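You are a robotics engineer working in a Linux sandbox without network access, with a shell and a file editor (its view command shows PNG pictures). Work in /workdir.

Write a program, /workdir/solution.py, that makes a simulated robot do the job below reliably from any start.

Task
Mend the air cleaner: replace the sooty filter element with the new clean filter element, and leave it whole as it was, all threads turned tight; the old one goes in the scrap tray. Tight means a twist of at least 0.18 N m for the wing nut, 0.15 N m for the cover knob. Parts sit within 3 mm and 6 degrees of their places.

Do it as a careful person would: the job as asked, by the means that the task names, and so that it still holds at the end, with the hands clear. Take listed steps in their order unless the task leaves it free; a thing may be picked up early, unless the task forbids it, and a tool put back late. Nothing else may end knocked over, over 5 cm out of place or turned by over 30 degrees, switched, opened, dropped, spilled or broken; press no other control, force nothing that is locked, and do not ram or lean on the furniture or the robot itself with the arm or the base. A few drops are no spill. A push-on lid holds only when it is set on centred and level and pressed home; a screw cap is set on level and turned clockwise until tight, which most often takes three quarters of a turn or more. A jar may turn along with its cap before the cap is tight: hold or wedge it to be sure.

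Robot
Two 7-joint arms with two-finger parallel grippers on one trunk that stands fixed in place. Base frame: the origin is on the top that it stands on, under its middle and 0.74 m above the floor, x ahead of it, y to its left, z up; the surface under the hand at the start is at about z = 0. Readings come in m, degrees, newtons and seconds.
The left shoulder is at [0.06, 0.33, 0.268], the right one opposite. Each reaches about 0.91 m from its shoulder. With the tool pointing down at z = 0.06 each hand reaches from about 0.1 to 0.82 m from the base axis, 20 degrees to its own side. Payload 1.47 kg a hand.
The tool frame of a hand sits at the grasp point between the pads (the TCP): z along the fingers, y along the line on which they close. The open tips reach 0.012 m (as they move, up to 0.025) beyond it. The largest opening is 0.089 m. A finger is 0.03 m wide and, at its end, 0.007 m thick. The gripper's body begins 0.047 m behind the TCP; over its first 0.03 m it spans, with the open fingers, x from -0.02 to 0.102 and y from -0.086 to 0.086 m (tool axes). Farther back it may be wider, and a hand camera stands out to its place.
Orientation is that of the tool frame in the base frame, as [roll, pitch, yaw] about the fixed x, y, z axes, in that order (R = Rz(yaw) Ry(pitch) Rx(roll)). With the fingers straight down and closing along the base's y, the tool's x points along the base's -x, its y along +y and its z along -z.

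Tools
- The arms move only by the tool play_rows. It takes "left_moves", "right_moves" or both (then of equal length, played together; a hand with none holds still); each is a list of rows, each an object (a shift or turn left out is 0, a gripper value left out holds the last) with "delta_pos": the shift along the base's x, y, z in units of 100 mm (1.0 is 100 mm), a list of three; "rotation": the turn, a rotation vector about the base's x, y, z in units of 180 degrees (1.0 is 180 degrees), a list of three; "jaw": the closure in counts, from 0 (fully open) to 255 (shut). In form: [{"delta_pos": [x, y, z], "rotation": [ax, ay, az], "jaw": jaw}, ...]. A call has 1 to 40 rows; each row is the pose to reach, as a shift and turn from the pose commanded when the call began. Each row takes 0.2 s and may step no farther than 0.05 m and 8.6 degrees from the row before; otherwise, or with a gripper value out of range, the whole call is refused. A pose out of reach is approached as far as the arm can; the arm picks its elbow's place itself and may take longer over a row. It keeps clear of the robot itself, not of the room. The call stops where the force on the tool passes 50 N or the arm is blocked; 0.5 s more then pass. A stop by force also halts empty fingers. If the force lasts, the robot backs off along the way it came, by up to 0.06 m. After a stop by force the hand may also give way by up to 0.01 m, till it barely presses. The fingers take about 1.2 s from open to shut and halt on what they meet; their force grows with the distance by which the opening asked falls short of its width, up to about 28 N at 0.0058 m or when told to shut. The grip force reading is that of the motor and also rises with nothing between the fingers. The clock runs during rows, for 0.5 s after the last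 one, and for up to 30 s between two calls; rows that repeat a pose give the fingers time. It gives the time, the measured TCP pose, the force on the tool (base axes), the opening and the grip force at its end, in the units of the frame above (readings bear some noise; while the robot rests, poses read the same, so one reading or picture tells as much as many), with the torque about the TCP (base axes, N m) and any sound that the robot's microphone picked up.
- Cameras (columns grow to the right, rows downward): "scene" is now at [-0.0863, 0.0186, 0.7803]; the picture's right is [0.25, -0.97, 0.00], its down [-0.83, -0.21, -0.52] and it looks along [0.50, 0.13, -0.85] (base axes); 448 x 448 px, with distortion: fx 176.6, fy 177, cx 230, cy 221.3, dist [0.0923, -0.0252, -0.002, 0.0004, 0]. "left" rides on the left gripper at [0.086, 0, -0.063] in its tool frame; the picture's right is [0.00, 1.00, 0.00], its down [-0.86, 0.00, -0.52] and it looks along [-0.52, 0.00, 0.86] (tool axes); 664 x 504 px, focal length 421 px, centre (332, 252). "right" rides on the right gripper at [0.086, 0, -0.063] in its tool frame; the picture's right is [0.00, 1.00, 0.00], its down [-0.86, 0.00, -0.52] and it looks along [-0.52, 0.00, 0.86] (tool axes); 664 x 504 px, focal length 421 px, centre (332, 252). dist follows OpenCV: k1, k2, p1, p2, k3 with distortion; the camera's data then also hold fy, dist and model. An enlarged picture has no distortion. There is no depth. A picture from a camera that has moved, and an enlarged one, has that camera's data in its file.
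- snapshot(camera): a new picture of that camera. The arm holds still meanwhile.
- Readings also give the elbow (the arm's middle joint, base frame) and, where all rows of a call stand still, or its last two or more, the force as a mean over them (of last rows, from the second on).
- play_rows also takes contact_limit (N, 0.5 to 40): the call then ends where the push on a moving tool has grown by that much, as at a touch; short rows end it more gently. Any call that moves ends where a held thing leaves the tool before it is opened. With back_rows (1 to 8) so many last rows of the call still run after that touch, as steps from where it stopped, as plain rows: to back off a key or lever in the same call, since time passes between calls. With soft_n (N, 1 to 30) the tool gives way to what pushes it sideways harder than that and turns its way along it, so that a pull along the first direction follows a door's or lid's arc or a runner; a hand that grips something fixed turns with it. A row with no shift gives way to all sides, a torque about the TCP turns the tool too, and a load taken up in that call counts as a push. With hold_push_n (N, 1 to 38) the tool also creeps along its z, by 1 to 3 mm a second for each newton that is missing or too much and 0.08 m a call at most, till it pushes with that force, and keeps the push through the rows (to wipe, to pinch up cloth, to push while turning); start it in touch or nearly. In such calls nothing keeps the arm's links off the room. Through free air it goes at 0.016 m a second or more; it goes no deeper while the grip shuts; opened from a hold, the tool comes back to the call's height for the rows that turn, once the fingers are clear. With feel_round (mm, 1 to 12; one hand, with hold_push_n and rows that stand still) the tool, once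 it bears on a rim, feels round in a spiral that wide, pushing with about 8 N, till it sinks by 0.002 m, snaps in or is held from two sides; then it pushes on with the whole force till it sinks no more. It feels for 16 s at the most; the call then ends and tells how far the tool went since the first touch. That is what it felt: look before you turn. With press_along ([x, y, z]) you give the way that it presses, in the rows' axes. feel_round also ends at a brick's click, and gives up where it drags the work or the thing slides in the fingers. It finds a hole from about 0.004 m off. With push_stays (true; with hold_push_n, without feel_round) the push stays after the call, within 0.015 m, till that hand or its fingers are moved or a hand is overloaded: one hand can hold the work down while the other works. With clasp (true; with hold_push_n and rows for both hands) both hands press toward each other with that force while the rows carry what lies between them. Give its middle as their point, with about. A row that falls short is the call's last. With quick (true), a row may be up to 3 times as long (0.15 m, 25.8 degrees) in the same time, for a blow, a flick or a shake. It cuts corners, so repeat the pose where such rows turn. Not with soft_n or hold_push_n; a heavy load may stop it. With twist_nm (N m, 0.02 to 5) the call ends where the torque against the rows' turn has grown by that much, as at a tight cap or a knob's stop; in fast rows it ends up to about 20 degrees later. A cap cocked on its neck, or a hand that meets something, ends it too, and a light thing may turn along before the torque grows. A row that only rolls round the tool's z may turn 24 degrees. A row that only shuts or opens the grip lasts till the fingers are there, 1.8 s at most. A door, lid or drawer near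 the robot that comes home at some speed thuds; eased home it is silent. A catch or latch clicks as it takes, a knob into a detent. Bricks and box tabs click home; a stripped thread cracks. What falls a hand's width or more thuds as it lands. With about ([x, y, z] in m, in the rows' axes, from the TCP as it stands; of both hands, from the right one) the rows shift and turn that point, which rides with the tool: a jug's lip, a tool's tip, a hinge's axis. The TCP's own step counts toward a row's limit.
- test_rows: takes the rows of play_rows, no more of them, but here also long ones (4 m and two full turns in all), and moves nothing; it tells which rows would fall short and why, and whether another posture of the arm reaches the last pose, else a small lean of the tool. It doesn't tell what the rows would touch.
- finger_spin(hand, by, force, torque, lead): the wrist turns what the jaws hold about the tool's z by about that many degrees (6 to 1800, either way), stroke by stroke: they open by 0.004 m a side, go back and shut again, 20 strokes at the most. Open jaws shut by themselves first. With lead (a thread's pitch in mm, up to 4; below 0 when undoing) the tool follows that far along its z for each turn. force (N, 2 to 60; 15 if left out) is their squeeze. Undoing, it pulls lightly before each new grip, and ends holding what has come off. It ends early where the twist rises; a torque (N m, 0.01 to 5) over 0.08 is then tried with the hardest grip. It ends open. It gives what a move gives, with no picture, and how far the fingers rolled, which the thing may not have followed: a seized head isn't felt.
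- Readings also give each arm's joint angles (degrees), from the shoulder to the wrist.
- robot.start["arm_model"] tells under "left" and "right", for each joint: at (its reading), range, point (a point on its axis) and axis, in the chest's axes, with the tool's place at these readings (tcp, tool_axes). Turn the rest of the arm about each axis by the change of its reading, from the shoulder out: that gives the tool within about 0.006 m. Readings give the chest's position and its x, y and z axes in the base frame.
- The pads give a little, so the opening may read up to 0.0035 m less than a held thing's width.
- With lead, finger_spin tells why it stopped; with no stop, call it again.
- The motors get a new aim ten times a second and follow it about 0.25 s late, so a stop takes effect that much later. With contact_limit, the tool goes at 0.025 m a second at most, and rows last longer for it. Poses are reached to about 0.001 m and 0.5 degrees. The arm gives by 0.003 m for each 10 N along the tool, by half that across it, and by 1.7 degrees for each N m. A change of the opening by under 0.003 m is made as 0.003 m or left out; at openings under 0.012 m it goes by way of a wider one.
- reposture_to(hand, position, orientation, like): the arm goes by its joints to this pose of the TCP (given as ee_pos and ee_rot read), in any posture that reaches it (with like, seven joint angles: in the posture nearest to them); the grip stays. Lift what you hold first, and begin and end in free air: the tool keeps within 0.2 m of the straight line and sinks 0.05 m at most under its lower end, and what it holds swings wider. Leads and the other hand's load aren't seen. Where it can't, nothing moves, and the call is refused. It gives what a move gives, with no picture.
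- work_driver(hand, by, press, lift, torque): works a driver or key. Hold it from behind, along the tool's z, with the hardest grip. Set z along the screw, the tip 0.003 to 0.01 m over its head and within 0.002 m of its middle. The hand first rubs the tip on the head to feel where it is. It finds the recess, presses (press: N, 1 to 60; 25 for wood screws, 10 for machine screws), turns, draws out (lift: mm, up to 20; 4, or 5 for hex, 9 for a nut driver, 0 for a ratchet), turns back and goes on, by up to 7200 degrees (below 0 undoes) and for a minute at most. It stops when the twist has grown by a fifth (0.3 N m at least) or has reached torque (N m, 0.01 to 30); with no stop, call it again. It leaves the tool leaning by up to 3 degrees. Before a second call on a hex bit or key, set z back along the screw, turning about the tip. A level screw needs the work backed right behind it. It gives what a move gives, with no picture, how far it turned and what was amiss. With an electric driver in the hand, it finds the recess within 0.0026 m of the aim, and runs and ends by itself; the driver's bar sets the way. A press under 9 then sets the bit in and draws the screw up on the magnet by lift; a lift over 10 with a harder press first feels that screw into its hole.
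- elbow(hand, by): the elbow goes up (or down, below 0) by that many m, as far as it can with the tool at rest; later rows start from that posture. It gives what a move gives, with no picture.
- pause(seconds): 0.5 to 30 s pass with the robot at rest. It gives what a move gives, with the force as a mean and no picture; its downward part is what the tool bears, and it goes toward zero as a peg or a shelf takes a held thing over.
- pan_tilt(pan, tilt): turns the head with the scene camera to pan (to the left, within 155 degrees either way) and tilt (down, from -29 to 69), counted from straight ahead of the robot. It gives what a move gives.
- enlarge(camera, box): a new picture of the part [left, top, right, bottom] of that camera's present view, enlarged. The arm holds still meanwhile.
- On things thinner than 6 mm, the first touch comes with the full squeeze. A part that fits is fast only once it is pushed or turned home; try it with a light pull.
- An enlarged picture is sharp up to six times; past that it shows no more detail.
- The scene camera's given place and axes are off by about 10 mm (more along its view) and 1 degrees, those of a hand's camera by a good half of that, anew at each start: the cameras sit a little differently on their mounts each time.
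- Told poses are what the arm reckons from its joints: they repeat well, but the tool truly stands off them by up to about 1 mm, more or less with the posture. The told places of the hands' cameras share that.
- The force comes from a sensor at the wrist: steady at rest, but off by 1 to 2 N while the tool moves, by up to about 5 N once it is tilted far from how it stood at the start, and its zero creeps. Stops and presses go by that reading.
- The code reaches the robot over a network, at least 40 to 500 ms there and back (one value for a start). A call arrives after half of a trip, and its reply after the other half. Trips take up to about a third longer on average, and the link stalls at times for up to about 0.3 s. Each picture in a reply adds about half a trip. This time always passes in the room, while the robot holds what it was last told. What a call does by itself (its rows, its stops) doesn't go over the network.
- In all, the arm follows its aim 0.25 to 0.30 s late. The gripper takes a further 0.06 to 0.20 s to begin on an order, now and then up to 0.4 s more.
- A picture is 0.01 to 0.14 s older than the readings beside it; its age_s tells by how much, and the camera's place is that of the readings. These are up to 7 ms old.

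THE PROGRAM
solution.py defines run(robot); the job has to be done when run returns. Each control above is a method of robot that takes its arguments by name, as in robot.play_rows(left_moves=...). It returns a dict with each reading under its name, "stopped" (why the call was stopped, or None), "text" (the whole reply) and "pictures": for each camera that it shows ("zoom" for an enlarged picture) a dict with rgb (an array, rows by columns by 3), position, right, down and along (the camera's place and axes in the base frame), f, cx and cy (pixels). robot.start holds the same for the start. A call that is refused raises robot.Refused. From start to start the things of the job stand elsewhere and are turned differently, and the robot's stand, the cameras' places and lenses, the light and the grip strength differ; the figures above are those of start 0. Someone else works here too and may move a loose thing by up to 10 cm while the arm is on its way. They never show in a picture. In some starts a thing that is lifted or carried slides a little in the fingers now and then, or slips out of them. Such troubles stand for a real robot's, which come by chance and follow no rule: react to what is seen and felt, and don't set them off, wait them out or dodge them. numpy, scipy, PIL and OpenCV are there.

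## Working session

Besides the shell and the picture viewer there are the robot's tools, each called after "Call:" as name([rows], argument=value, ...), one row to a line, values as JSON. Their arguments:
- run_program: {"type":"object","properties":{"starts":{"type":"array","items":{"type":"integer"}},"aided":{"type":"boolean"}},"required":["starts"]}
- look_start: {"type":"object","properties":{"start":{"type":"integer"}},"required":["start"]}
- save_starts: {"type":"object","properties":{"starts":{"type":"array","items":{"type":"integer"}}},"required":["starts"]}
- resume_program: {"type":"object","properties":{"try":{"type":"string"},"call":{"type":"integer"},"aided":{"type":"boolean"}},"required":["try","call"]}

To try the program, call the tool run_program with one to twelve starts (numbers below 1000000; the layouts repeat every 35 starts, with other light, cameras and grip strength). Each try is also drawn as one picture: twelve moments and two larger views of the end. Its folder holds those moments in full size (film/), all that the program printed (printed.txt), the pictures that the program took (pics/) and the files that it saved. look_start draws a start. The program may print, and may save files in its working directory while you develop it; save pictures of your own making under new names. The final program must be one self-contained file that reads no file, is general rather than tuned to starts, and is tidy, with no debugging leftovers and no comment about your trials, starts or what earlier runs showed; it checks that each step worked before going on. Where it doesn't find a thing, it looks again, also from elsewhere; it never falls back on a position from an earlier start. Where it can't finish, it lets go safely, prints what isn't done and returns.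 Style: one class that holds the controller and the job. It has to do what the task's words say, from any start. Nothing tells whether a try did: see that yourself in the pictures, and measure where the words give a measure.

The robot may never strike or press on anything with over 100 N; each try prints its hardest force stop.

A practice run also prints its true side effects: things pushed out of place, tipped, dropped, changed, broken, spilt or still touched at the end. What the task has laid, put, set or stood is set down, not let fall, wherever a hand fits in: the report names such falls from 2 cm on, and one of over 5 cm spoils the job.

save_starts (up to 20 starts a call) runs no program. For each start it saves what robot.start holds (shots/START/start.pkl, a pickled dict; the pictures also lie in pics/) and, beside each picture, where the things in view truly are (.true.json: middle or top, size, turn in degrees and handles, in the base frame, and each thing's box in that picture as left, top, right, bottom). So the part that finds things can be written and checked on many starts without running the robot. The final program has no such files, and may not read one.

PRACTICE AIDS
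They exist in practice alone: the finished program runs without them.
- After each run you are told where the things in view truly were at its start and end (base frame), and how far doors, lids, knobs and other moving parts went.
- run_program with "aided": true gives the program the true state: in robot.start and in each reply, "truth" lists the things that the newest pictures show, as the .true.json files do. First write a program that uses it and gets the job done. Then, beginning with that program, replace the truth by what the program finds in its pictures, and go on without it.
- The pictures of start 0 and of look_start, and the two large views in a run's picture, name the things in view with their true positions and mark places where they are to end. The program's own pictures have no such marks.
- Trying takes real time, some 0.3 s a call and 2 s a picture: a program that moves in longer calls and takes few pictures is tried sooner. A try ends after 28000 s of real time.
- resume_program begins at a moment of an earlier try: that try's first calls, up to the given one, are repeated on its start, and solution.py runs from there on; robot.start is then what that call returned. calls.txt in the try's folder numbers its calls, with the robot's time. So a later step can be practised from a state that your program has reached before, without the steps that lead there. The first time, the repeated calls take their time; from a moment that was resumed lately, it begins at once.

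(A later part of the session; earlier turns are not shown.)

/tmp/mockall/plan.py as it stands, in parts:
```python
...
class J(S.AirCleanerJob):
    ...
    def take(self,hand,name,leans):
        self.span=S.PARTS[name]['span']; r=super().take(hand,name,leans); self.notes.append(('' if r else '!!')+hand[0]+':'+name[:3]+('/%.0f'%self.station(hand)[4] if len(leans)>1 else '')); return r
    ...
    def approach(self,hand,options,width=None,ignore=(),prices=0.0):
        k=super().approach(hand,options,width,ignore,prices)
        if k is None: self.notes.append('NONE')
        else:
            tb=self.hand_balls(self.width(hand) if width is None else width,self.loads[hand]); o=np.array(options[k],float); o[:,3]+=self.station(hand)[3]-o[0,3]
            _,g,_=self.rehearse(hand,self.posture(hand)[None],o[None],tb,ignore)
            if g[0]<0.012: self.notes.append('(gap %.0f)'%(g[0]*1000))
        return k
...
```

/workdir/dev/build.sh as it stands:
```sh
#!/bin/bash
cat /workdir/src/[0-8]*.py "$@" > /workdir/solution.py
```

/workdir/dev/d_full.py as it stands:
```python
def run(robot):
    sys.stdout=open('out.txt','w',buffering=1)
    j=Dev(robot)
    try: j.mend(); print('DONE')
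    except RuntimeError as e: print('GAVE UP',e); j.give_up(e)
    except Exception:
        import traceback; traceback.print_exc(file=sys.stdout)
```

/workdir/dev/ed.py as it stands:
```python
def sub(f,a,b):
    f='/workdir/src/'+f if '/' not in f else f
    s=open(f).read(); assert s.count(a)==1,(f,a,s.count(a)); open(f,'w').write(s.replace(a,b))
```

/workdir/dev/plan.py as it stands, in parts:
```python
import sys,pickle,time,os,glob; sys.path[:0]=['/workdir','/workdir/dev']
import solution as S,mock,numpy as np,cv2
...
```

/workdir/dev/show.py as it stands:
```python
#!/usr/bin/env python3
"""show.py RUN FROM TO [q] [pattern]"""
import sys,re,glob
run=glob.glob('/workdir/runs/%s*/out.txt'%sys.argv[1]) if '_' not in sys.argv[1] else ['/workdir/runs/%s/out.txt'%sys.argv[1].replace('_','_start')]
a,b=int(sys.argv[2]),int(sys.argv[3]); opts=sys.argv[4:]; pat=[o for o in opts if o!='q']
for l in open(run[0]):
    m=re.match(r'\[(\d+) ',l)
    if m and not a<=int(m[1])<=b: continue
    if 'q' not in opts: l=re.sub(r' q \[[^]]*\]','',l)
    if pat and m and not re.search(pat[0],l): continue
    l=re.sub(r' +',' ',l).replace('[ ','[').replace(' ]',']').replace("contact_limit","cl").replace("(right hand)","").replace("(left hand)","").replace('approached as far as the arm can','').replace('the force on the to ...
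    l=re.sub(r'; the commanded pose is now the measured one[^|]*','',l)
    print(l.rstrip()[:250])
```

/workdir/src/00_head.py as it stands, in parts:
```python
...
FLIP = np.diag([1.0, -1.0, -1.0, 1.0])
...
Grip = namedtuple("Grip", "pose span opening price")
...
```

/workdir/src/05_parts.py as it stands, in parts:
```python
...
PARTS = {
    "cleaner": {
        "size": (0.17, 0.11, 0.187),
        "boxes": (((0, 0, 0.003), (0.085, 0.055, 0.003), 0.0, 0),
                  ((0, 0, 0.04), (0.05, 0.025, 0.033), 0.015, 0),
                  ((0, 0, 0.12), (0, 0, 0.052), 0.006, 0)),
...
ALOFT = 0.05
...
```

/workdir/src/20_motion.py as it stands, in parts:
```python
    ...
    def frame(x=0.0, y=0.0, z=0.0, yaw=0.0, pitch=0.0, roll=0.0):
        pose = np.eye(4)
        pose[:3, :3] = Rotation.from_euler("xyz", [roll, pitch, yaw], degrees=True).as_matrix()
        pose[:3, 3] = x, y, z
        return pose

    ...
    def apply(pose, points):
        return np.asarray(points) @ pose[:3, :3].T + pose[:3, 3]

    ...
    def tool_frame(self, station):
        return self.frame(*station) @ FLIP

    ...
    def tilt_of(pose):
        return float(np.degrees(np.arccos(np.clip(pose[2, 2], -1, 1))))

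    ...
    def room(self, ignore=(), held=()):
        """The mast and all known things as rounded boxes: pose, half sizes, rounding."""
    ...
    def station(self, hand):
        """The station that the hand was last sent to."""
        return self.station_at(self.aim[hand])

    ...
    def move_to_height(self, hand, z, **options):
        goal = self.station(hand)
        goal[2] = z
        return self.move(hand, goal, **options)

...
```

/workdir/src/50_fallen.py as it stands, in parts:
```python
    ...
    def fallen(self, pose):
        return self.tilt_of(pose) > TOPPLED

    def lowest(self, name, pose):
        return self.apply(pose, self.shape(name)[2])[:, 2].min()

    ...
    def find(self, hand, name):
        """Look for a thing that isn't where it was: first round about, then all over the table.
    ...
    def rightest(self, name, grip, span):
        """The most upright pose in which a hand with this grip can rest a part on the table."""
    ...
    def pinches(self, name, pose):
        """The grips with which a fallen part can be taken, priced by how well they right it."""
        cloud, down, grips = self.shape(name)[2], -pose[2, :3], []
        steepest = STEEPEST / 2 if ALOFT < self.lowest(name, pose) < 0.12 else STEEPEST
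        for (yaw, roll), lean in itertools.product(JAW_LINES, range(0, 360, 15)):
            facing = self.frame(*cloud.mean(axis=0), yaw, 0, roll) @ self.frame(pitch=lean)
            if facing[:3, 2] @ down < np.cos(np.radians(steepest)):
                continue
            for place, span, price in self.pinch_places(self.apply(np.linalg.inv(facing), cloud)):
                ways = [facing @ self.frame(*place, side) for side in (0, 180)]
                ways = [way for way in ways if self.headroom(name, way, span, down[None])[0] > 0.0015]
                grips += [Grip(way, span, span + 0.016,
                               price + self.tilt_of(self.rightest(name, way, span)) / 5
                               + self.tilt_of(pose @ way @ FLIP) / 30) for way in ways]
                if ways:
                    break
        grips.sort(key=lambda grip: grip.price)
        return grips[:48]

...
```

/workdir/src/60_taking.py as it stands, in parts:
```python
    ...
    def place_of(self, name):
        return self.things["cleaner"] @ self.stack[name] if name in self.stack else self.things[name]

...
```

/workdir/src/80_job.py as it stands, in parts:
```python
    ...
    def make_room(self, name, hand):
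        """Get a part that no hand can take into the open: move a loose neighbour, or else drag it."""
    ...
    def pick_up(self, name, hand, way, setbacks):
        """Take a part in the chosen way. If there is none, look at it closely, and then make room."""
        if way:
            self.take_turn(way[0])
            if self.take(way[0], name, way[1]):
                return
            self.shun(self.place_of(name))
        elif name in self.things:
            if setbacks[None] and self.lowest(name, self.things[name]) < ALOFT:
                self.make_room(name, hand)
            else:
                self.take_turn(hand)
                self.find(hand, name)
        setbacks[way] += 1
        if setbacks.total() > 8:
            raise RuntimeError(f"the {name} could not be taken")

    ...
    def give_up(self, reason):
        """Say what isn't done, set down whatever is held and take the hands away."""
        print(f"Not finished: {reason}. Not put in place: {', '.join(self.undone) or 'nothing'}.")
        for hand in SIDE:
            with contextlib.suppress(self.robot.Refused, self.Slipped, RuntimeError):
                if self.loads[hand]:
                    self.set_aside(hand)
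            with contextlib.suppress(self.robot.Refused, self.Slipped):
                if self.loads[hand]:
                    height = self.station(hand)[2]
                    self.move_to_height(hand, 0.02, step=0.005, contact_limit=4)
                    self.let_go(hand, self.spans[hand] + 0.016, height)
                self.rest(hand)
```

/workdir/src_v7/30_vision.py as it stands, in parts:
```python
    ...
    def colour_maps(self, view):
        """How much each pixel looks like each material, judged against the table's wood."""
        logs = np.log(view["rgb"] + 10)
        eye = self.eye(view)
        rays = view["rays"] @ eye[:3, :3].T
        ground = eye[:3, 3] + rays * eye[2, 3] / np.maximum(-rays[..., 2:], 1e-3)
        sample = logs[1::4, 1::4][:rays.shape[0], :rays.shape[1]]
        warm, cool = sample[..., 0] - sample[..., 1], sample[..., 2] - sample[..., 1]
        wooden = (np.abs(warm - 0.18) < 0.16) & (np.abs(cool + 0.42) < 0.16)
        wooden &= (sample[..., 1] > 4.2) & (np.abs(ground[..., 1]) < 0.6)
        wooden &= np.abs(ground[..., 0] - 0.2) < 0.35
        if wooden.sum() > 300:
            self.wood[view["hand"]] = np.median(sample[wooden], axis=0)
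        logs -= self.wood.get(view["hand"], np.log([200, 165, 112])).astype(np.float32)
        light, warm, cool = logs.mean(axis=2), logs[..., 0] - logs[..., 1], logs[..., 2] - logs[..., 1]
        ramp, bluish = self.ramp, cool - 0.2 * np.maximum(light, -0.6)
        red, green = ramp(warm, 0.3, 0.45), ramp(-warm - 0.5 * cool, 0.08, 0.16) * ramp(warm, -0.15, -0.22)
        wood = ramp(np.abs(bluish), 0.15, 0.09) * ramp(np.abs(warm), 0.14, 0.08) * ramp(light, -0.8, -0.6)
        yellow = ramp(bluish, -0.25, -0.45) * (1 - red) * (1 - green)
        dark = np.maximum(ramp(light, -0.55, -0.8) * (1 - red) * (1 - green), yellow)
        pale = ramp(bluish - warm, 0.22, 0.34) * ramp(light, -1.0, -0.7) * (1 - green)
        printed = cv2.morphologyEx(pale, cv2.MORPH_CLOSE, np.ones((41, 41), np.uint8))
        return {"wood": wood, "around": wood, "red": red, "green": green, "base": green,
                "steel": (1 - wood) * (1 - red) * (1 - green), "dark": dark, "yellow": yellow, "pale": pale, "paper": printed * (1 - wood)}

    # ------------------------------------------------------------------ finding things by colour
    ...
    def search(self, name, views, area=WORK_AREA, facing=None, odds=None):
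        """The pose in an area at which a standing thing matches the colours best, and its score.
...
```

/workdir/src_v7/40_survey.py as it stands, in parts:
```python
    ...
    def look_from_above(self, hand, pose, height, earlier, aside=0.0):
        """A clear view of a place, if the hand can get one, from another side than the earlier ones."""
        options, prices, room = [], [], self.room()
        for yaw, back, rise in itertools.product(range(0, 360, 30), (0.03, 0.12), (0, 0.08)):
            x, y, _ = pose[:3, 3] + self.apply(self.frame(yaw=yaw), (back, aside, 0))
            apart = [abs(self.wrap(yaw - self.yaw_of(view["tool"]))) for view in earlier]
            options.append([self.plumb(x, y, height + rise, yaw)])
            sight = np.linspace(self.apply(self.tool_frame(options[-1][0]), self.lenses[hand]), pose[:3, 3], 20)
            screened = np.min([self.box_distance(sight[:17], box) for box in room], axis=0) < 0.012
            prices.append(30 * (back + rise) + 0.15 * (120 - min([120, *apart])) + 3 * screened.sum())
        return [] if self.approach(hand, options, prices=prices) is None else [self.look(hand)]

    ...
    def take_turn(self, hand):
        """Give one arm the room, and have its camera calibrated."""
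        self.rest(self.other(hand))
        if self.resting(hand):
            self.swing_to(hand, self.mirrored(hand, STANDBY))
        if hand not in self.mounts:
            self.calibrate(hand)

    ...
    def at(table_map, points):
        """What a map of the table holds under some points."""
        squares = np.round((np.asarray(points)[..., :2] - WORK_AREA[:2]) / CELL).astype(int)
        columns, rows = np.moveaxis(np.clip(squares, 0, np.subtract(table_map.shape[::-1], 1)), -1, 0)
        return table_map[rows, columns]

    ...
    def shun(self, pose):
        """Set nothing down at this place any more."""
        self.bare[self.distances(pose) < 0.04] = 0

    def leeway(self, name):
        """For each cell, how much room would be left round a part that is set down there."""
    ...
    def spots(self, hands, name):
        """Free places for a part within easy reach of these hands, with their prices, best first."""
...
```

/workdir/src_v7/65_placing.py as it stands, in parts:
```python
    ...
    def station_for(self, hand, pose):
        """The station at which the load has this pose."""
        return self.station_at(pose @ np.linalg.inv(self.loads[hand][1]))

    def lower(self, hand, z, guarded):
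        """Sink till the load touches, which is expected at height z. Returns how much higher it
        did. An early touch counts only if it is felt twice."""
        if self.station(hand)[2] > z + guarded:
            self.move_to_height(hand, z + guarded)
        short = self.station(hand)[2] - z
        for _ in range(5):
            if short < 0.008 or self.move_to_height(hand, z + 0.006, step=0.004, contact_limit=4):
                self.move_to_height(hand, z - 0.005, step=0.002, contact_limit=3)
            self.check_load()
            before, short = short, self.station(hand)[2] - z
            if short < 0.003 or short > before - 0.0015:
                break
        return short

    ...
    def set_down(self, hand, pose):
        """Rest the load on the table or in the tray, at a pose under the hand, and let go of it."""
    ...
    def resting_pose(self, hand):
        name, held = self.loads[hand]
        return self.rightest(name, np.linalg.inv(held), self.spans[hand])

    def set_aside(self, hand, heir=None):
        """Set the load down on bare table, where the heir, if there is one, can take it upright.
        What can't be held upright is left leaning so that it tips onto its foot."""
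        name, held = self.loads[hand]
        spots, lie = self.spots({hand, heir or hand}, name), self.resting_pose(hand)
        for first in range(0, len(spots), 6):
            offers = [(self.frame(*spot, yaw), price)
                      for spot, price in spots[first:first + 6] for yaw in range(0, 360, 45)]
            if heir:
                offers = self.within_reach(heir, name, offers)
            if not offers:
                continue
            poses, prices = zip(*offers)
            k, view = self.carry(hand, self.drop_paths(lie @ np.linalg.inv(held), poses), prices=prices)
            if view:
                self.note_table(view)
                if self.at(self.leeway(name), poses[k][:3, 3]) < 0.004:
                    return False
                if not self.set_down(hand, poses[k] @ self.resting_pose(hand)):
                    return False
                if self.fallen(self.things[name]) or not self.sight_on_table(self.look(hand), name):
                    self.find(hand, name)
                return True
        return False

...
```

```bash
cd /workdir; python3 dev/show.py 039_15 296 322 | cut -c1-220; python3 dev/show.py 039_23 436 452 | cut -c1-220; cat dev/t43.py
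```

```text
/workdir/runs/039_start15
[296 627 1211] look 39 right [0.1849 -0.0537 0.1138 89.9 0.1 0.1]
[296 627 1214] measure knob shift [-0. 2.1 0.4 -22.3 0. 0.] merit 0.87 err [0.2 -0.3 0.4 -0.3] 2.7s
[296 627 1217] measure knob shift [-0.1 -2.1 -5.9 22.2 0. 0.] merit 0.54 err [0.1 -0.3 25.9 -0.2] 2.3s
[296 627 1222] measure knob shift [0.4 0. 0.4 -91.3 0. 0.1] merit 0.87 err [0.2 -0.3 0.4 -0.3] 1.6s
[296 627 1226] measure knob shift [-1.5 0.8 5.7 -51.2 0. 0.1] merit 0.56 err [0.1 -0.3 25.8 -0.3] 1.6s
[296 627 1231] measure knob shift [-1.7 -2.6 -2.8 102.3 0. -1.2] merit 0.31 err [-2.2 -1.3 4. -6.1] 2.8s
[296 627 1235] measure knob shift [-3.2 0.5 -1.4 111.7 0. -2.4] merit 0.32 err [-0.6 -3.3 5.3 -2.3] 2.3s
[296 627 1239] measure knob shift [0.5 0.5 1.1 29.1 0. 2.9] merit 0.23 err [-0.4 3.9 17.5 -0.4] 1.5s
[296 627 1242] measure knob shift [0.7 -0.5 1.4 -5.7 0. 0.] merit 0.29 err [-0.2 2.6 17.4 4.] 1.9s
[296 627 1251] measure knob shift [0.4 0.1 2.5 -15.7 -6. 0.3] merit 0.23 err [-0.4 -1.4 19.2 -8.] 3.0s
[296 627 1256] measure knob shift [0.6 0.6 -2.7 24. -5.5 -0.4] merit 0.32 err [-4.4 1.7 2.9 -0.2] 2.5s
[296 627 1260] measure knob shift [-1. -1.8 0.3 11.8 0.7 0.5] merit 0.24 err [0.8 2.6 21.5 2.5] 2.3s
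[296 627 1264] measure knob shift [-1.4 -1. 3.4 16.9 -3.5 4.9] merit 0.19 err [1.3 -0.4 8.9 -3.1] 2.3s
[296 627 1268] measure knob shift [1.4 -0.5 -0.2 -1.7 -8.9 -1.8] merit 0.26 err [-0.9 -0.3 23.5 2.1] 2.5s
[296 627 1272] measure knob shift [0. -0. 0. -0.1 -0. -0.1] merit 0.87 err [0.2 -0.3 0.4 -0.4] 1.8s
[296 627 1276] measure knob shift [0. -0. 0. -0.1 -0. -0.1] merit 0.87 err [0.2 -0.3 0.4 -0.4] 2.1s
[296 627 1278] MADE OUT knob [0.1842 -0.0813 0.0104] yaw -16 tilt 0 merit 0.87 TRUE [0.184, -0.081, 0.009] yaw 104.0 tilt 0
[296 627 1278] FOUND knob [0.184 -0.081 0. -16.264 0. 0.]
[296 627 1278] RIGHTED knob
[297 627 1290] test every row is in reach
[298 647 1292] play r 5 [0.1842 -0.0533 0.3042 89.9] w 0.0483 0.0 F [-0.3 -0.8 -0.7] Tz -0.01
[299 649 1294] play r 6 [0.0503 -0.1702 0.3035 89.9] w 0.0483 0.2 F [-0.5 -0.5 -0.6] Tz -0.01
[299 649 1294] approach right 8 -> 0 14.5s
[300 650 1295] play r 1 [0.0501 -0.1703 0.304 89.9] w 0.0745 0.0 F [-0.5 -0.5 -0.5] Tz -0.01
[302 651 1297] look 40 right [0.0501 -0.1703 0.304 89.9 -0.1 -0.1]
[302 651 1298] measure cleaner shift [-0.4 -0.2 -0.1 0.1 0. -0.1] merit 0.91 err [0.5 -0.8 -0. -0.2] 1.0s
[302 651 1299] measure cleaner shift [-0.2 -0.3 0.1 0.1 0. 0.] merit 0.92 err [0.5 -0.7 -0. -0.1] 0.5s
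[302 651 1301] measure cover shift [0.2 0.1 -0.6 -0.1 -0.3 -0.] merit 0.91 err [0.3 -0.7 -0.6 -0.2] 1.4s
[302 651 1301] LINE UP right cover (array([0.05 , -0.171, 0.169, 89.761, 0. , 0.]), 'span 0.0530 price 0.0 after 0')
[303 654 1302] play r 1 [0.0501 -0.1703 0.304 89.9] w 0.0745 0.0 F [-0.5 -0.6 -0.7] Tz -0.02
[304 655 1304] play r 3 [0.05 -0.17 0.2153 89.9] w 0.0745 0.0 F [-0.4 -0.9 -0.5] Tz -0.01
[305 658 1306] play r 10 {'cl': 6} [0.0504 -0.1698 0.1696 89.9] w 0.0745 0.0 F [-0.6 -0.9 -0.4] Tz -0.01
[306 660 1309] play r 1 [0.0498 -0.171 0.17 89.9] w 0.0532 27.4 F [-0.5 -0.6 -0.4] Tz -0.02
[307 663 1314] play r 14 [0.0506 -0.1703 0.304 89.9] w 0.0532 26.9 F [-0.3 -0.6 -1.3] Tz 0.0
[307 663 1314] TAKE right cover True
[308 666 1321] play r 8 [0.1602 0.0602 0.3037 89.9] w 0.0529 25.8 F [-0.6 -0.7 -1.3] Tz -0.01
[309 667 1322] play r 1 [0.1602 0.0603 0.3022 89.9] w 0.0529 26.0 F [-0.6 -0.5 -1.3] Tz -0.01
[309 667 1322] approach right 48 -> 2 7.4s
[311 668 1325] look 41 right [0.1602 0.0603 0.3021 89.9 -0.1 -0.1]
[311 668 1332] measure cover shift [-0.6 0. -5.7 0.3 -0.5 0.] merit 0.89 err [0.3 -0.7 0.4 0.2] 7.2s
[311 668 1332] SET DOWN cover tilt 0 [0.16 0.061 0.098 89.699 0.509 -0.003]
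[312 673 1337] play r 1 [0.1604 0.0605 0.3018 89.9] w 0.0529 25.5 F [-0.5 -0.7 -1.5] Tz -0.01
[315 676 1341] SLIPPED in play_rows
[316 678 1343] play r 1 [0.1592 0.0604 0.1922 90.] w 0.0689 0.1 F [-0.3 -0.6 -0.7] Tz -0.01
[317 680 1344] play r 5 [0.1598 0.0599 0.2525 90.] w 0.0689 0.1 F [-0.2 -0.5 -0.7] Tz -0.01
[318 681 1346] play r 1 [0.16 0.06 0.2523 90.] w 0.0689 0.1 F [-0.4 -0.8 -0.7] Tz -0.02
[318 681 1346] FIND cover
[319 682 1347] play r 1 [0.1604 0.0604 0.2605 90.] w 0.0689 0.1 F [-0.4 -0.7 -0.5] Tz -0.01
[320 683 1348] play r 2 [0.16 0.0902 0.2606 90.] w 0.0691 0.0 F [-0.5 -0.4 -0.3] Tz -0.01
[320 683 1348] approach right 48 -> 12 2.6s
[322 684 1350] look 42 right [0.1601 0.0898 0.2604 90. 0. 0.2]
[322 684 1351] search cover 1 [0.1427 0.2067 0. 6.] 0.12 err [346.7 241.7 745. -16.] tilt 91 0.1s
GAVE UP the cover is not to be found
Not finished: the cover is not to be found. Not put in place: old element, new element, sleeve, plate, nut, cover, knob.
/workdir/runs/039_start23
[436 1034 1750] play r 1 [0.2221 -0.121 0.1111 96.] w 0.0563 0.1 F [0.1 -0.3 -0.8] Tz -0.01
[438 1036 1753] look 54 right [0.2221 -0.1209 0.1111 96. 19.9 8.5]
[438 1036 1754] measure nut shift [-1. -1.4 -0.1 2.3 0. 0.] merit 0.52 err [1.6 -0.1 15.1 3.7] tilt 96 1.4s
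[438 1036 1756] LINE UP right nut (array([0.222, -0.119, 0.031, 98.594, 20.145, 8.426]), 'span 0.0401 price 5.0 after 18')
[439 1039 1758] play r 1 [0.2224 -0.1185 0.1112 98.7] w 0.0563 0.0 F [-0.1 -0.2 -0.8] Tz 0.0
[440 1040 1759] play r 1 [0.2284 -0.1172 0.0754 98.6] w 0.0563 0.0 F [-0.5 -0.2 -0.8] Tz 0.03
[441 1043 1761] play r 9 {'cl': 6} [0.2227 -0.1185 0.0311 98.7] w 0.0563 0.1 F [-0.1 -0.2 -0.8] Tz 0.01
[442 1045 1763] play r 1 [0.2228 -0.118 0.0313 98.6] w 0.0392 22.4 F [-0.5 -0.2 -0.5] Tz 0.03
[443 1048 1766] play r 8 [0.2227 -0.1184 0.1116 98.6] w 0.0392 22.5 F [-0.3 -0.1 -1.1] Tz 0.01
[443 1048 1766] TAKE right nut True
[444 1048 1779] test every row is in reach
[445 1056 1780] play r 4 [0.2094 -0.0881 0.2375 103.4] w 0.0392 22.4 F [0. 0.2 -1.] Tz 0.0
[446 1059 1784] play r 13 [0.2243 -0.164 0.2352 148.9] w 0.0392 22.1 F [-0.2 1. 0.4] Tz 0.08
[449 1064 1787] SLIPPED in play_rows
[450 1066 1789] play r 1 [0.2459 -0.1353 0.2315 135.1] w 0.0561 0.2 F [-0.5 1. 0.5] Tz 0.01
[451 1068 1790] play r 5 [0.2456 -0.1356 0.291 135.1] w 0.0561 0.1 F [-0.2 0.8 0.6] Tz 0.03
[452 1069 1791] play r 1 [0.2455 -0.1358 0.2913 135.1] w 0.0561 0.1 F [-0.2 0.9 0.7] Tz 0.05
[452 1069 1791] FIND nut
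GAVE UP the nut is not to be found
Not finished: the nut is not to be found. Not put in place: old element, new element, sleeve, plate, nut, cover, knob.
import re,glob,sys
for f in sorted(glob.glob('runs/03[3458]_start*/out.txt')):
    held=None; out=[]; grip=None; lastlook=False
    for l in open(f):
        m=re.search(r'TAKE (\w+) ([a-z ]+) True',l)
        if m: held=m[2]; out.append('|'+held[:3]+('(%d)'%grip if held=='sleeve' else '')); 
        m=re.search(r' w ([\d.]+) ([\d.]+) F',l)
        if m: grip=float(m[2])
        if 'SLIPPED' in l or 'FIND' in l and held: out.append('SLIP'); held=None
        if 'SET DOWN ->' in l or re.search('FIT .* True',l) or 'SCRAP' in l: held=None
        m=re.search(r'measure ([a-z ]+) shift \[\s*(\S+)\s+(\S+)\s+(\S+)\s+(\S+)\s+(\S+)',l)
        if m and m[1]==held and lastlook:
            x,z,p=float(m[2]),float(m[4]),float(m[6])
            if abs(z)>2 or abs(x)>2.5 or abs(p)>3: out.append('[x%.0f z%.0f p%.0f]'%(x,z,p))
        lastlook=' look ' in l
    s=''.join(out); s=re.sub(r'\|(kno|cov|nut|pla|old|new)(?=\||$)','',s)
    print(f[5:-8],s)
```

```bash
cd /workdir; python3 dev/show.py 039_14 385 420 | cut -c1-260 | head -70
```

```text
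/workdir/runs/039_start14
[385 806 1602] repo l 0 [0.1448 0.1889 0.3696 60.] w 0.0888 0.1 F [0.4 1.2 -0.1] Tz 0.0
[386 806 1604] test every row is in reach
[387 808 1605] play l 4 [0.145 0.1888 0.2399 59.9] w 0.0888 0.1 F [0.1 1. -0.3] Tz 0.0
[387 808 1605] approach left 48 -> 10 24.5s
[389 809 1607] look 51 left [0.1451 0.1886 0.24 59.9 0. 0.1]
[389 809 1610] measure cleaner shift [-1.7 4.7 -5.1 -0.2 -0.4 -0.4] merit 0.84 err [154.2 -171.2 -0. 79.7] tilt 91 2.3s
[389 809 1612] measure cleaner shift [8.7 -5.4 1.8 6. -0.3 0.] merit 0.42 err [168.9 -171.3 0. 85.8] tilt 91 1.8s
[389 809 1618] measure cleaner shift [-0.7 -6.5 -6.5 -0.3 -0.4 0.2] merit 0.82 err [163.1 -178.9 -0. 79.5] tilt 91 6.1s
[389 809 1619] measure cleaner shift [-1.5 0.4 0.2 -0.8 0.1 -0.6] merit 0.73 err [160.4 -174.2 0. 78.6] tilt 91 0.5s
[389 809 1619] measure cleaner shift [-3.9 6.2 -1.4 -0.5 0.1 0.1] merit 0.68 err [155. -172.1 0. 78.9] tilt 91 0.2s
[389 809 1619] measure cleaner shift [1.4 0.6 -1.4 -1.2 -0.9 0.3] merit 0.79 err [162.2 -173. 0. 78.2] tilt 91 0.2s
[390 809 1624] test every row is in reach
[391 819 1629] play l 20 [0.0868 0.0846 0.2402 -89.7] w 0.0888 0.0 F [0.1 0.7 -0.3] Tz 0.0
[391 819 1629] approach left 24 -> 18 9.5s
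[393 820 1631] look 52 left [0.0867 0.0847 0.2403 -89.7 0.2 -0.]
[394 823 1633] play l 8 [0.0866 0.0848 0.2398 90.6] w 0.0888 0.1 F [0. 0.8 -0.2] Tz -0.01
[396 824 1635] look 53 left [0.0869 0.085 0.2398 90.2 -0.3 -0.3]
[396 824 1636] measure cleaner shift [-0.9 -0.3 -0.8 -0.4 -0. -0.4] merit 0.81 err [160.2 -173.8 0. 80.4] tilt 91 0.3s
[396 824 1636] measure cleaner shift [-1.5 1. -0.8 -0.4 -0.1 0.2] merit 0.93 err [159.1 -173.6 0. 80.4] tilt 91 0.4s
[397 829 1647] play l 4 [0.0868 0.0851 0.3702 90.4] w 0.0888 0.1 F [0.4 1.1 0.] Tz 0.0
[398 830 1650] play l 2 [0.087 0.0851 0.3705 90.3] w 0.0888 0.1 F [0.3 1.1 -0.2] Tz 0.0
[399 833 1652] repo l 0 [0.1706 0.4343 0.3795 162.] w 0.0888 0.1 F [0.1 1.1 0.5] Tz 0.03
[400 835 1655] repo l 0 [-0.0548 0.2956 0.3701 -125.7] w 0.0888 0.0 F [-0.5 0.5 -0.2] Tz -0.01
[401 835 1661] test left hand would fall short: row 6 (row 6: the arm would meet the robot's body; short by 0.037 m and 0.0 degrees; no clear posture reaches the last pose from here)
[402 844 1676] repo l 0 [-0.0552 0.2959 0.3698 54.6] w 0.0888 0.0 F [0. 0.3 -0.1] Tz -0.01
[403 844 1683] test left hand would fall short: row 6 (row 6: the arm would meet the robot's body; short by 0.037 m and 0.0 degrees; no clear posture reaches the last pose from here)
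[404 853 1691] repo l 0 [-0.0552 0.2964 0.37 -125.5] w 0.0888 0.0 F [-0.5 0.4 -0.2] Tz 0.0
[405 853 1698] test left hand would fall short: row 6 (row 6: the arm would meet the robot's body; short by 0.037 m and 0.0 degrees; no clear posture reaches the last pose from here)
[406 853 1702] test left hand would fall short: row 6 (row 6: the arm would meet the robot's body; short by 0.037 m and 0.0 degrees; no clear posture reaches the last pose from here)
[406 853 1702] approach left 16 -> None 65.6s
[406 853 1702] LINE UP left cover None
[406 853 1702] TAKE left cover False
[407 853 1707] test left hand would fall short: row 7 (row 7: the arm would meet the robot's body; short by 0.037 m and 0.0 degrees; no clear posture reaches the last pose from here)
[408 867 1720] repo l 0 [-0.0553 0.2961 0.3704 54.4] w 0.0888 0.0 F [-0.2 0.4 -0.3] Tz -0.02
[409 867 1731] test left hand would fall short: row 6 (row 6: the arm would meet the robot's body; short by 0.037 m and 0.0 degrees; no clear posture reaches the last pose from here)
[410 875 1745] repo l 0 [-0.0553 0.2961 0.3698 -125.3] w 0.0888 0.0 F [-0.3 0.6 -0.2] Tz -0.02
[411 875 1755] test left hand would fall short: row 6 (row 6: the arm would meet the robot's body; short by 0.037 m and 0.0 degrees; no clear posture reaches the last pose from here)
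[412 884 1769] repo l 0 [-0.0552 0.2961 0.3698 54.4] w 0.0888 0.0 F [-0.4 0.7 -0.2] Tz -0.03
[413 884 1775] test left hand would fall short: row 7 (row 7: the arm would meet the robot's body; short by 0.037 m and 0.0 degrees; no clear posture reaches the last pose from here)
[413 884 1775] approach left 16 -> None 71.5s
[413 884 1775] LINE UP left cover None
[413 884 1775] TAKE left cover False
[414 894 1787] repo l 0 [-0.0555 0.2959 0.37 -125.6] w 0.0888 0.0 F [-0.3 0.8 -0.4] Tz -0.03
[415 894 1796] test left hand would fall short: row 6 (row 6: the arm would meet the robot's body; short by 0.037 m and 0.0 degrees; no clear posture reaches the last pose from here)
[416 903 1805] repo l 0 [-0.055 0.2963 0.3698 54.6] w 0.0888 0.1 F [-0.5 0.8 -0.1] Tz -0.02
[417 903 1809] test left hand would fall short: row 6 (row 6: the arm would meet the robot's body; short by 0.037 m and 0.0 degrees; no clear posture reaches the last pose from here)
[418 911 1820] repo l 0 [-0.0552 0.2963 0.3702 -125.7] w 0.0888 0.0 F [-0.5 0.9 -0.3] Tz -0.02
[419 911 1826] test left hand would fall short: row 6 (row 6: the arm would meet the robot's body; short by 0.037 m and 0.0 degrees; no clear posture reaches the last pose from here)
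[420 911 1834] test left hand would fall short: row 6 (row 6: the arm would meet the robot's body; short by 0.037 m and 0.0 degrees; no clear posture reaches the last pose from here)
[420 911 1834] approach left 16 -> None 57.1s
[420 911 1834] LINE UP left cover None
[420 911 1834] TAKE left cover False
[420 911 1834] FLIPPED cover 89.96154053619713
GAVE UP the cover could not be taken
Not finished: the cover could not be taken. Not put in place: old element, new element, sleeve, plate, nut, cover, knob.
```

```bash
cd /workdir; cat dev/sum.sh; dev/sum.sh 038 | cut -c1-260; python3 dev/t43.py | cut -c1-200
```

```text
#!/bin/bash
for d in /workdir/runs/$1_start*; do echo "== $(basename $d) $(grep '^\[' $d/out.txt | tail -1 | cut -d']' -f1)]"; grep -E 'TAKE.*False|FIT.*False|SCRAP False|FIND|MADE OUT|GAVE|DONE|Traceback|Error|SET DOWN -> False|DROPPED|DRAG|FIT knob True' $d/out.txt | sed 's/^\[\([0-9]*\) [0-9 ]*\]/\1/; s/  */ /g; s/MADE OUT [a-z ]*\[[^]]*\] yaw [-0-9]* /~/; s/ yaw [-0-9.]*//' | uniq | tr '\n' ';' | cut -c1-${2:-1500}; echo; done
== 038_start148 [595 1635 2935]
396 FIT sleeve False;591 FIT knob True;DONE;

== 038_start149 [610 1792 3024]
496 TAKE left cover False;502 FIND cover;514 ~tilt 0 merit 0.83 TRUE [-0.098, -0.268, 0.045] tilt 0;605 FIT knob True;DONE;

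== 038_start152 [517 1641 2727]
360 FIT new element False;367 FIND new element;374 ~tilt 0 merit 0.33 TRUE [0.111, -0.12, 0.171] tilt 45;385 ~tilt 13 merit 0.29 TRUE [0.111, -0.12, 0.171] tilt 45;396 ~tilt 0 merit 0.00 TRUE [0.111, -0.12, 0.171] tilt 45;453 ~tilt 0 merit 0.00 TRUE [0.111, -0

== 038_start153 [268 710 1322]

== 038_start154 [592 1802 2830]
364 FIND sleeve;375 ~tilt 0 merit 0.00 None;390 ~tilt 0 merit 0.00 None;416 ~tilt 0 merit 0.00 None;448 ~tilt 90 merit 0.36 TRUE [-0.573, 0.068, -0.719] tilt 0;476 ~tilt 69 merit 0.72 None;476 FIND sleeve;488 ~tilt 0 merit 0.00 None;503 ~tilt 0 merit 0.00 None

== 038_start155 [527 1748 2817]
283 FIND plate;295 ~tilt 0 merit 0.90 TRUE [-0.061, 0.182, 0.007] tilt 0;341 FIND sleeve;352 ~tilt 0 merit 0.98 TRUE [0.19, -0.014, 0.021] tilt 0;352 FIND sleeve;363 ~tilt 0 merit 0.97 TRUE [0.19, -0.014, 0.021] tilt 0;363 DRAG sleeve;371 FIND sleeve;383 ~tilt

== 038_start158 [601 1392 2507]
598 FIT knob True;DONE;

== 038_start161 [700 1849 3072]
305 FIND sleeve;317 ~tilt 90 merit 0.89 TRUE [-0.072, -0.611, 0.028] tilt 90;338 FIND sleeve;349 ~tilt 0 merit 0.96 TRUE [0.074, -0.593, 0.021] tilt 0;421 TAKE right sleeve False;424 FIND sleeve;435 ~tilt 0 merit 0.96 TRUE [0.058, -0.527, 0.021] tilt 0;457 FIN

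== 038_start163 [675 1890 3160]
319 TAKE right new element False;357 FIND new element;368 ~tilt 0 merit 0.80 TRUE [0.222, -0.234, 0.024] tilt 0;467 FIND sleeve;474 ~tilt 0 merit 0.95 TRUE [0.1, -0.169, 0.103] tilt 0;671 FIT knob True;DONE;

== 038_start165 [763 2080 3385]
338 TAKE left new element False;452 FIND sleeve;463 ~tilt 0 merit 0.97 TRUE [-0.095, -0.564, 0.021] tilt 0;474 TAKE right sleeve False;478 FIND sleeve;490 ~tilt 0 merit 0.97 TRUE [-0.157, -0.559, 0.021] tilt 0;670 FIT knob False;688 FIT knob False;759 FIT knob

== 038_start170 [569 1259 2250]
565 FIT knob True;DONE;

== 038_start172 [596 1197 2217]
592 FIT knob True;DONE;

033_start0 |sle(17)|sle(1)
033_start11 |sle(14)|sle(1)[x-2 z2 p-6]
033_start15 |sle(12)|sle(1)SLIP|sle(1)[x4 z1 p-5]|plaSLIP
033_start34 |sle(12)
033_start4 |kno[x-0 z-2 p0]|sle(13)|old[x0 z-5 p0]|sle(1)
033_start6 |sle(16)|sle(2)
034_start1 |knoSLIP|kno[x-3 z-6 p4]|sle(15)SLIP|sle(2)|sle(1)|plaSLIP|covSLIP|kno[x-2 z-6 p4]|kno[x-2 z-5 p4]SLIP
034_start12 |cov[x-0 z-5 p0]|sle(13)|oldSLIP|oldSLIP|newSLIP|sle(2)SLIP|sle(1)|sle(1)|plaSLIP|nut[x8 z-15 p1]|nutSLIP|cov[x0 z-5 p0]
034_start14 |kno[x-1 z-2 p0]|covSLIP|nut[x-2 z-2 p-4]|sle(16)|oldSLIP|oldSLIP
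034_start18 |nut[x-0 z3 p1]|sle(15)|sle(1)
034_start2 |nut[x1 z3 p-9]|plaSLIP|sle(16)|oldSLIP|sle(1)|nut[x-3 z-2 p2][x4 z4 p-2]
034_start22 |knoSLIP|kno[x-4 z-6 p2]|nut[x0 z2 p-6]|sle(13)|sle(2)[x0 z-2 p0]|kno[x-4 z-8 p3]|knoSLIP
034_start25 |sle(14)|sle(0)[x1 z-5 p0]|covSLIP|kno[x-4 z-4 p-10]
034_start26 |sle(16)|new[x9 z0 p8]|sle(1)SLIP|sle(1)|plaSLIP
034_start33 |nutSLIP|sle(16)|sle(1)|plaSLIP|covSLIP|knoSLIP
034_start34 |plaSLIP|plaSLIP|sle(12)|newSLIP
034_start8 |kno[x-6 z5 p1]|sle(13)|oldSLIP|sle(1)[x-0 z-4 p0]
034_start9 |knoSLIP|sle(13)|sle(1)|nutSLIP|covSLIP
035_start106 |nut[x-1 z0 p-5]|sle(15)|sle(1)
035_start110 |kno[x0 z-4 p0]|cov[x0 z-4 p-0]|sle(15)[x1 z-4 p0]|new[x-1 z-3 p-4]|new[x0 z-2 p0]|sle(2)[x1 z-3 p0]|kno[x-0 z-3 p0]
035_start114 |covSLIP|cov[x1 z-6 p0]SLIP
035_start115 |sle(15)|sle(1)[x0 z-4 p0]|pla[x-0 z-2 p-0]
035_start118 |knoSLIP|cov[x2 z-2 p4]|sle(13)[x2 z-4 p0]|sle(2)[x-0 z-7 p-0]|sle(1)[x1 z-2 p1][x-2 z1 p-6]|sle(2)[x-2 z0 p-6]|sle(1)[x-1 z-3 p0]|cov[x0 z-7 p-0][x-6 z11 p-12]
035_start119 |sle(13)|newSLIP|sle(1)
035_start120 |sle(13)|sle(1)[x1 z-9 p0]SLIP|sle(1)|sle(1)|pla[x-2 z2 p-8]
035_start123 |sle(13)|sle(1)[x2 z-3 p1][x-2 z-6 p-6]|sle(1)[x-2 z-0 p-6]|sle(1)[x0 z-3 p-0]|pla[x-0 z1 p-5]
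035_start126 |nut[x1 z4 p4]|sle(14)|sle(1)[x0 z-4 p0]|nut[x-1 z-2 p0]|kno[x-1 z-3 p0]
035_start128 |sle(16)|sle(2)[x1 z-5 p0]|pla[x-0 z-2 p0]
035_start130 |sle(13)|new[x-1 z-7 p0]|sle(1)[x2 z-3 p0][x-2 z-8 p-5]|sle(1)|pla[x5 z5 p-9]|plaSLIP|nutSLIP
035_start139 |nut[x-0 z1 p-4]|sle(11)[x0 z-5 p-0]|sle(1)[x0 z-2 p0]|pla[x0 z-2 p1]
038_start148 |kno[x3 z-2 p1]|cov[x3 z0 p1]|nut[x3 z-2 p1]|sle(15)|old[x3 z-0 p1]|sle(1)[x-3 z2 p-7]
038_start149 |sle(16)|sle(2)
038_start152 |sle(11)[x1 z-3 p0]|old[x-0 z-7 p-1]|new[x-0 z-12 p2]SLIP
038_start153 |nut[x0 z-3 p-1]
038_start154 |sle(12)|sle(1)SLIP
038_start155 |plaSLIP|sle(16)SLIP
038_start158 |kno[x-1 z-2 p0]|sle(12)|sle(1)[x0 z-3 p0]
038_start161 |sle(12)SLIP|sle(1)|sle(1)SLIP|sle(2)[x1 z-4 p0]|sle(2)[x-0 z-3 p0]|cov[x-0 z-6 p-0]
038_start163 |sle(13)|sle(1)SLIP|sle(14)
038_start165 |kno[x-1 z-2 p0]|nut[x-1 z0 p-4]|sle(15)[x0 z-4 p1]|new[x-1 z-0 p-3]|sle(1)|cov[x0 z-3 p-0]
038_start170 |sle(14)|sle(2)
038_start172 |nut[x0 z-2 p-0]|sle(16)[x0 z-7 p1]|sle(1)|pla[x-0 z-3 p1]|nut[x2 z0 p-6]
```

```bash
cd /workdir; cat > dev/t46.py <<'EOF'
import re,glob,sys,numpy as np
for f in sorted(glob.glob('runs/0[34][0-9]_start*/out.txt')):
    if f[5:8] in('034','036','037'): continue
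    L=open(f).read().split('\n'); held=None
    for i,l in enumerate(L):
        m=re.search(r'TAKE (\w+) ([a-z ]+) True',l)
        if m: held=m[2]; t0=i
        if held and ('SET DOWN ->' in l and 'True' in l or re.search('FIT .* True',l) or 'SCRAP' in l): held=None
        if held and 'FIND' in l:
            P=[re.search(r'\[(\d+) (\d+).*(play|repo) [lr] (\d+) (\{.*\})? *\[([^]]*)\] w ([\d.]+)',x) for x in L[t0-2:i]]
            P=[p for p in P if p]
            pos=[np.array(p[6].split(),float)[:3].round(2) for p in P]
            tr=[re.search(r'TRUE (\[.*\]) yaw \S+ tilt (\d+)',x) for x in L[i:]]; tr=[t for t in tr if t]
            print(f[5:-8],held,'|',' '.join('%s%s'%(p[3][0],str(q).replace('  ',' ')) for p,q in list(zip(P,pos))[-6:-2]),'->',tr[0][1] if tr else None,tr[0][2] if tr else '')
            held=None
EOF
python3 dev/t46.py | sed 's/  */ /g'
```

```text
030_start39 nut | p[-0.18 -0.64 0.1 ] p[-0.18 -0.53 0.1 ] p[-0.18 -0.53 0.1 ] p[-0.18 -0.53 0.1 ] -> [-0.264, -0.495, 0.007] 96
030_start39 nut | r[-0.07 -0.55 0.4 ] r[ 0.27 -0.14 0.37] p[ 0.27 -0.14 0.24] p[ 0.27 -0.14 0.24] -> [0.043, -0.626, 0.007] 96
030_start39 knob | r[-0.18 -0.53 0.37] p[-0.18 -0.53 0.12] p[-0.18 -0.53 0.12] p[-0.18 -0.53 0.12] -> [-0.361, -0.522, 0.002] 128
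030_start39 plate | p[0.01 0.15 0.11] p[0.01 0.15 0.38] p[0.01 0.15 0.38] p[0.01 0.15 0.38] -> [0.008, 0.151, 0.007] 0
030_start39 cover | p[-0.17 -0.57 0.25] p[-0.18 -0.53 0.2 ] p[-0.18 -0.53 0.2 ] p[-0.18 -0.53 0.2 ] -> [-0.261, -0.344, 0.039] 91
032_start39 knob | r[-0.14 -0.52 0.37] p[-0.14 -0.52 0.2 ] p[-0.14 -0.52 0.1 ] p[-0.14 -0.52 0.1 ] -> [-0.164, -0.438, 0.013] 49
032_start39 nut | r[ 0.3 -0.55 0.46] p[-0.13 -0.58 0.46] p[-0.13 -0.58 0.19] p[-0.13 -0.58 0.12] -> [-0.13, -0.629, 0.01] 0
032_start39 sleeve | p[ 0.23 -0.56 0.05] p[ 0.23 -0.56 0.13] p[ 0.23 -0.56 0.2 ] p[ 0.24 -0.54 0.19] -> [0.193, -0.594, 0.021] 0
033_start15 sleeve | p[-0.13 0.21 0.05] p[-0.13 0.21 0.13] p[-0.13 0.21 0.16] -> [-0.131, 0.209, 0.021] 0
033_start15 plate | p[ 0.05 -0.17 0.24] p[ 0.04 -0.1 0.36] p[ 0.17 -0.17 0.32] p[ 0.14 -0.17 0.37] -> [0.116, -0.157, 0.01] 163
035_start114 cover | p[0.05 0.13 0.17] p[0.05 0.13 0.3 ] p[0.11 0.15 0.3 ] p[-0.15 -0.18 0.3 ] -> [0.016, -0.209, 0.036] 91
035_start120 sleeve | r[ 0.05 -0.17 0.39] p[ 0.05 -0.17 0.26] p[ 0.05 -0.17 0.27] p[ 0.12 -0. 0.27] -> [0.122, -0.07, 0.033] 77
035_start130 nut | p[0.09 0.16 0.03] p[0.09 0.16 0.11] p[0.09 0.16 0.37] -> [0.093, 0.16, 0.01] 0
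038_start152 new element | p[ 0.25 -0.53 0.29] p[ 0.12 -0.01 0.27] p[ 0.1 -0.12 0.27] p[ 0.1 -0.12 0.27] -> [0.111, -0.12, 0.171] 45
038_start154 sleeve | r[ 0.38 -0.4 0.46] p[ 0.23 -0.25 0.44] p[0.02 0.12 0.39] p[0.06 0.1 0.32] -> [-0.573, 0.068, -0.719] 0
038_start155 plate | p[-0.06 0.18 0.44] p[-0.06 0.18 0.24] p[-0.06 0.18 0.24] p[-0.06 0.18 0.15] -> [-0.061, 0.182, 0.007] 0
038_start155 sleeve | p[ 0.09 -0.13 0.37] p[ 0.11 -0.2 0.45] p[ 0.14 -0.17 0.39] p[ 0.2 -0.02 0.44] -> [0.19, -0.014, 0.021] 0
038_start161 sleeve | p[ 0.05 -0.17 0.39] r[ 0.24 -0.35 0.42] r[-0.08 -0.56 0.39] p[-0.08 -0.56 0.26] -> [-0.072, -0.611, 0.028] 90
038_start161 sleeve | p[ 0.06 -0.53 0.05] p[ 0.06 -0.53 0.13] p[ 0.06 -0.53 0.4 ] p[ 0.06 -0.53 0.39] -> [0.056, -0.527, 0.021] 0
038_start163 sleeve | p[0.25 0.21 0.13] p[0.24 0.16 0.26] p[ 0.1 -0.18 0.28] p[ 0.1 -0.17 0.26] -> [0.1, -0.169, 0.103] 0
039_start10 plate | p[ 0.09 -0.57 0.03] p[ 0.09 -0.57 0.11] p[ 0.09 -0.57 0.11] -> [0.131, -0.598, 0.007] 180
039_start14 cover | p[-0.04 0.18 0.06] p[-0.04 0.18 0.14] p[-0.03 0.18 0.27] -> [-0.074, 0.258, 0.036] 91
039_start15 cover | p[0.16 0.06 0.3 ] p[0.16 0.06 0.3 ] p[0.16 0.06 0.3 ] p[0.16 0.06 0.19] -> None 
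039_start23 nut | p[ 0.22 -0.12 0.11] p[ 0.21 -0.09 0.24] p[ 0.22 -0.16 0.24] p[ 0.25 -0.14 0.23] -> [0.623, 0.161, -0.733] 96
039_start4 plate | p[0.05 0.15 0.03] p[0.05 0.15 0.11] p[0.05 0.15 0.26] p[0.06 0.14 0.26] -> [0.041, 0.139, 0.007] 0
```

```bash
cd /workdir; cp -r src src_v8; python3 - <<'EOF'
import sys; sys.path.insert(0,'/workdir/dev')
from ed import sub
sub('50_fallen.py','''                grips += [Grip(way, span, span + 0.016,
                               price + self.tilt_of(self.rightest(name, way, span)) / 5
                               + self.tilt_of(pose @ way @ FLIP) / 30) for way in ways]
''','''                for way in ways:
                    tilt = self.tilt_of(self.rightest(name, way, span))
                    tips_back = tilt > 87 and not PARTS[name]["lies"]
                    grips.append(Grip(way, span, span + 0.016, price + tilt / 5 + 15 * tips_back
                                      + self.tilt_of(pose @ way @ FLIP) / 30))
''')
sub('65_placing.py','''            offers = [(self.frame(*spot, yaw), price)
                      for spot, price in spots[first:first + 6] for yaw in range(0, 360, 45)]
''','''            offers = [(self.frame(*spot, yaw), price + 25 * self.fallen(lie) * self.at(self.brink, spot))
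                      for spot, price in spots[first:first + 6] for yaw in range(0, 360, 45)]
''')
sub('65_placing.py','''                if self.at(self.leeway(name), poses[k][:3, 3]) < 0.004:
                    return False
                if not self.set_down(hand, poses[k] @ self.resting_pose(hand)):
                    return False
''','''                pose = poses[k] @ self.resting_pose(hand)
                unplanned = np.abs(self.station_for(hand, pose) - self.station(hand))[4:].sum() > 15
                if unplanned or self.at(self.leeway(name), poses[k][:3, 3]) < 0.004:
                    return False
                if not self.set_down(hand, pose):
                    return False
''')
sub('65_placing.py','''        if self.station(hand)[2] > z + guarded:
            self.move_to_height(hand, z + guarded)
        short = self.station(hand)[2] - z
        for _ in range(5):
''','''        blocked = self.station(hand)[2] > z + guarded and not self.move_to_height(hand, z + guarded)
        short = self.station(hand)[2] - z
        for _ in range(0 if blocked and short > guarded + 0.01 else 5):
''')
sub('80_job.py','''        """Take a part in the chosen way. If there is none, look at it closely, and then make room."""
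        if way:
            self.take_turn(way[0])
            if self.take(way[0], name, way[1]):
                return
            self.shun(self.place_of(name))
        elif name in self.things:
            if setbacks[None] and self.lowest(name, self.things[name]) < ALOFT:
                self.make_room(name, hand)
            else:
                self.take_turn(hand)
                self.find(hand, name)
''','''        """Take a part in the chosen way, or look at it closely if there is none. If that has been
        in vain, make room."""
        stuck = setbacks.total() == 4 if way else setbacks[None]
        if stuck and name in self.things and self.lowest(name, self.things[name]) < ALOFT:
            self.make_room(name, hand)
        elif way:
            self.take_turn(way[0])
            if self.take(way[0], name, way[1]):
                return
            self.shun(self.place_of(name))
        elif name in self.things:
            self.take_turn(hand)
            self.find(hand, name)
''')
sub('30_vision.py','''                "steel": (1 - wood) * (1 - red) * (1 - green), "dark": dark, "yellow": yellow, "pale": pale, "paper": printed * (1 - wood)}''',
'''                "steel": (1 - wood) * (1 - red) * (1 - green), "dark": dark, "yellow": yellow,
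                "pale": pale, "paper": printed * (1 - wood)}''')
EOF
cat src/90_run.py; awk 'length>110{print FILENAME": "FNR": "length}' src/*.py
```

```text
def run(robot):
    job = AirCleanerJob(robot)
    try:
        job.mend()
    except (RuntimeError, robot.Refused) as trouble:
        job.give_up(trouble)
src/40_survey.py: 68: 112
```

```bash
cd /workdir; python3 - <<'EOF'
import sys; sys.path.insert(0,'/workdir/dev')
from ed import sub
sub('50_fallen.py','''        if k is None:
            raise RuntimeError(f"the {name} lies where no hand can get at it")
''','''        if k is None:
            return
''')
sub('40_survey.py','''            sight = np.linspace(self.apply(self.tool_frame(options[-1][0]), self.lenses[hand]), pose[:3, 3], 20)
''','''            lens = self.apply(self.tool_frame(options[-1][0]), self.lenses[hand])
            sight = np.linspace(lens, pose[:3, 3], 20)
''')
sub('90_run.py','except (RuntimeError, robot.Refused) as trouble','except Exception as trouble')
sub('80_job.py','contextlib.suppress(self.robot.Refused, self.Slipped, RuntimeError)','contextlib.suppress(Exception)')
EOF
dev/build.sh; cd dev; (OMP_NUM_THREADS=1 python3 plan.py 9 > /tmp/m1.txt 2>&1 &  OMP_NUM_THREADS=1 python3 plan.py 18 > /tmp/m2.txt 2>&1; wait); cat /tmp/m1.txt /tmp/m2.txt | cut -c1-400
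```

```text
9 cpu 58 t 448 rep 25 halved 10 carried 9.9 exposed 0.00 cal l [(-30, 0.32), (-150, 0.4), (90, 0.32)] cal l [(105, 0.24), (-75, 0.24)] l:kno l:cov l:nut l:pla l:sle l:old l:new l:sle l:pla l:nut l:cov l:kno
18 cpu 60 t 468 rep 18 halved 5 carried 10.1 exposed 0.00 cal r [(180, 0.32), (0, 0.4), (90, 0.24)] cal r [(60, 0.24), (-120, 0.24)] r:kno r:cov r:nut r:pla r:sle r:new/20 (gap 9) r:old r:new r:sle r:pla r:nut r:cov r:kno
```

```bash
cd /workdir; dev/build.sh dev/d_log.py dev/d_full.py; python3 -c "import solution"
```

```text
(no output)
```

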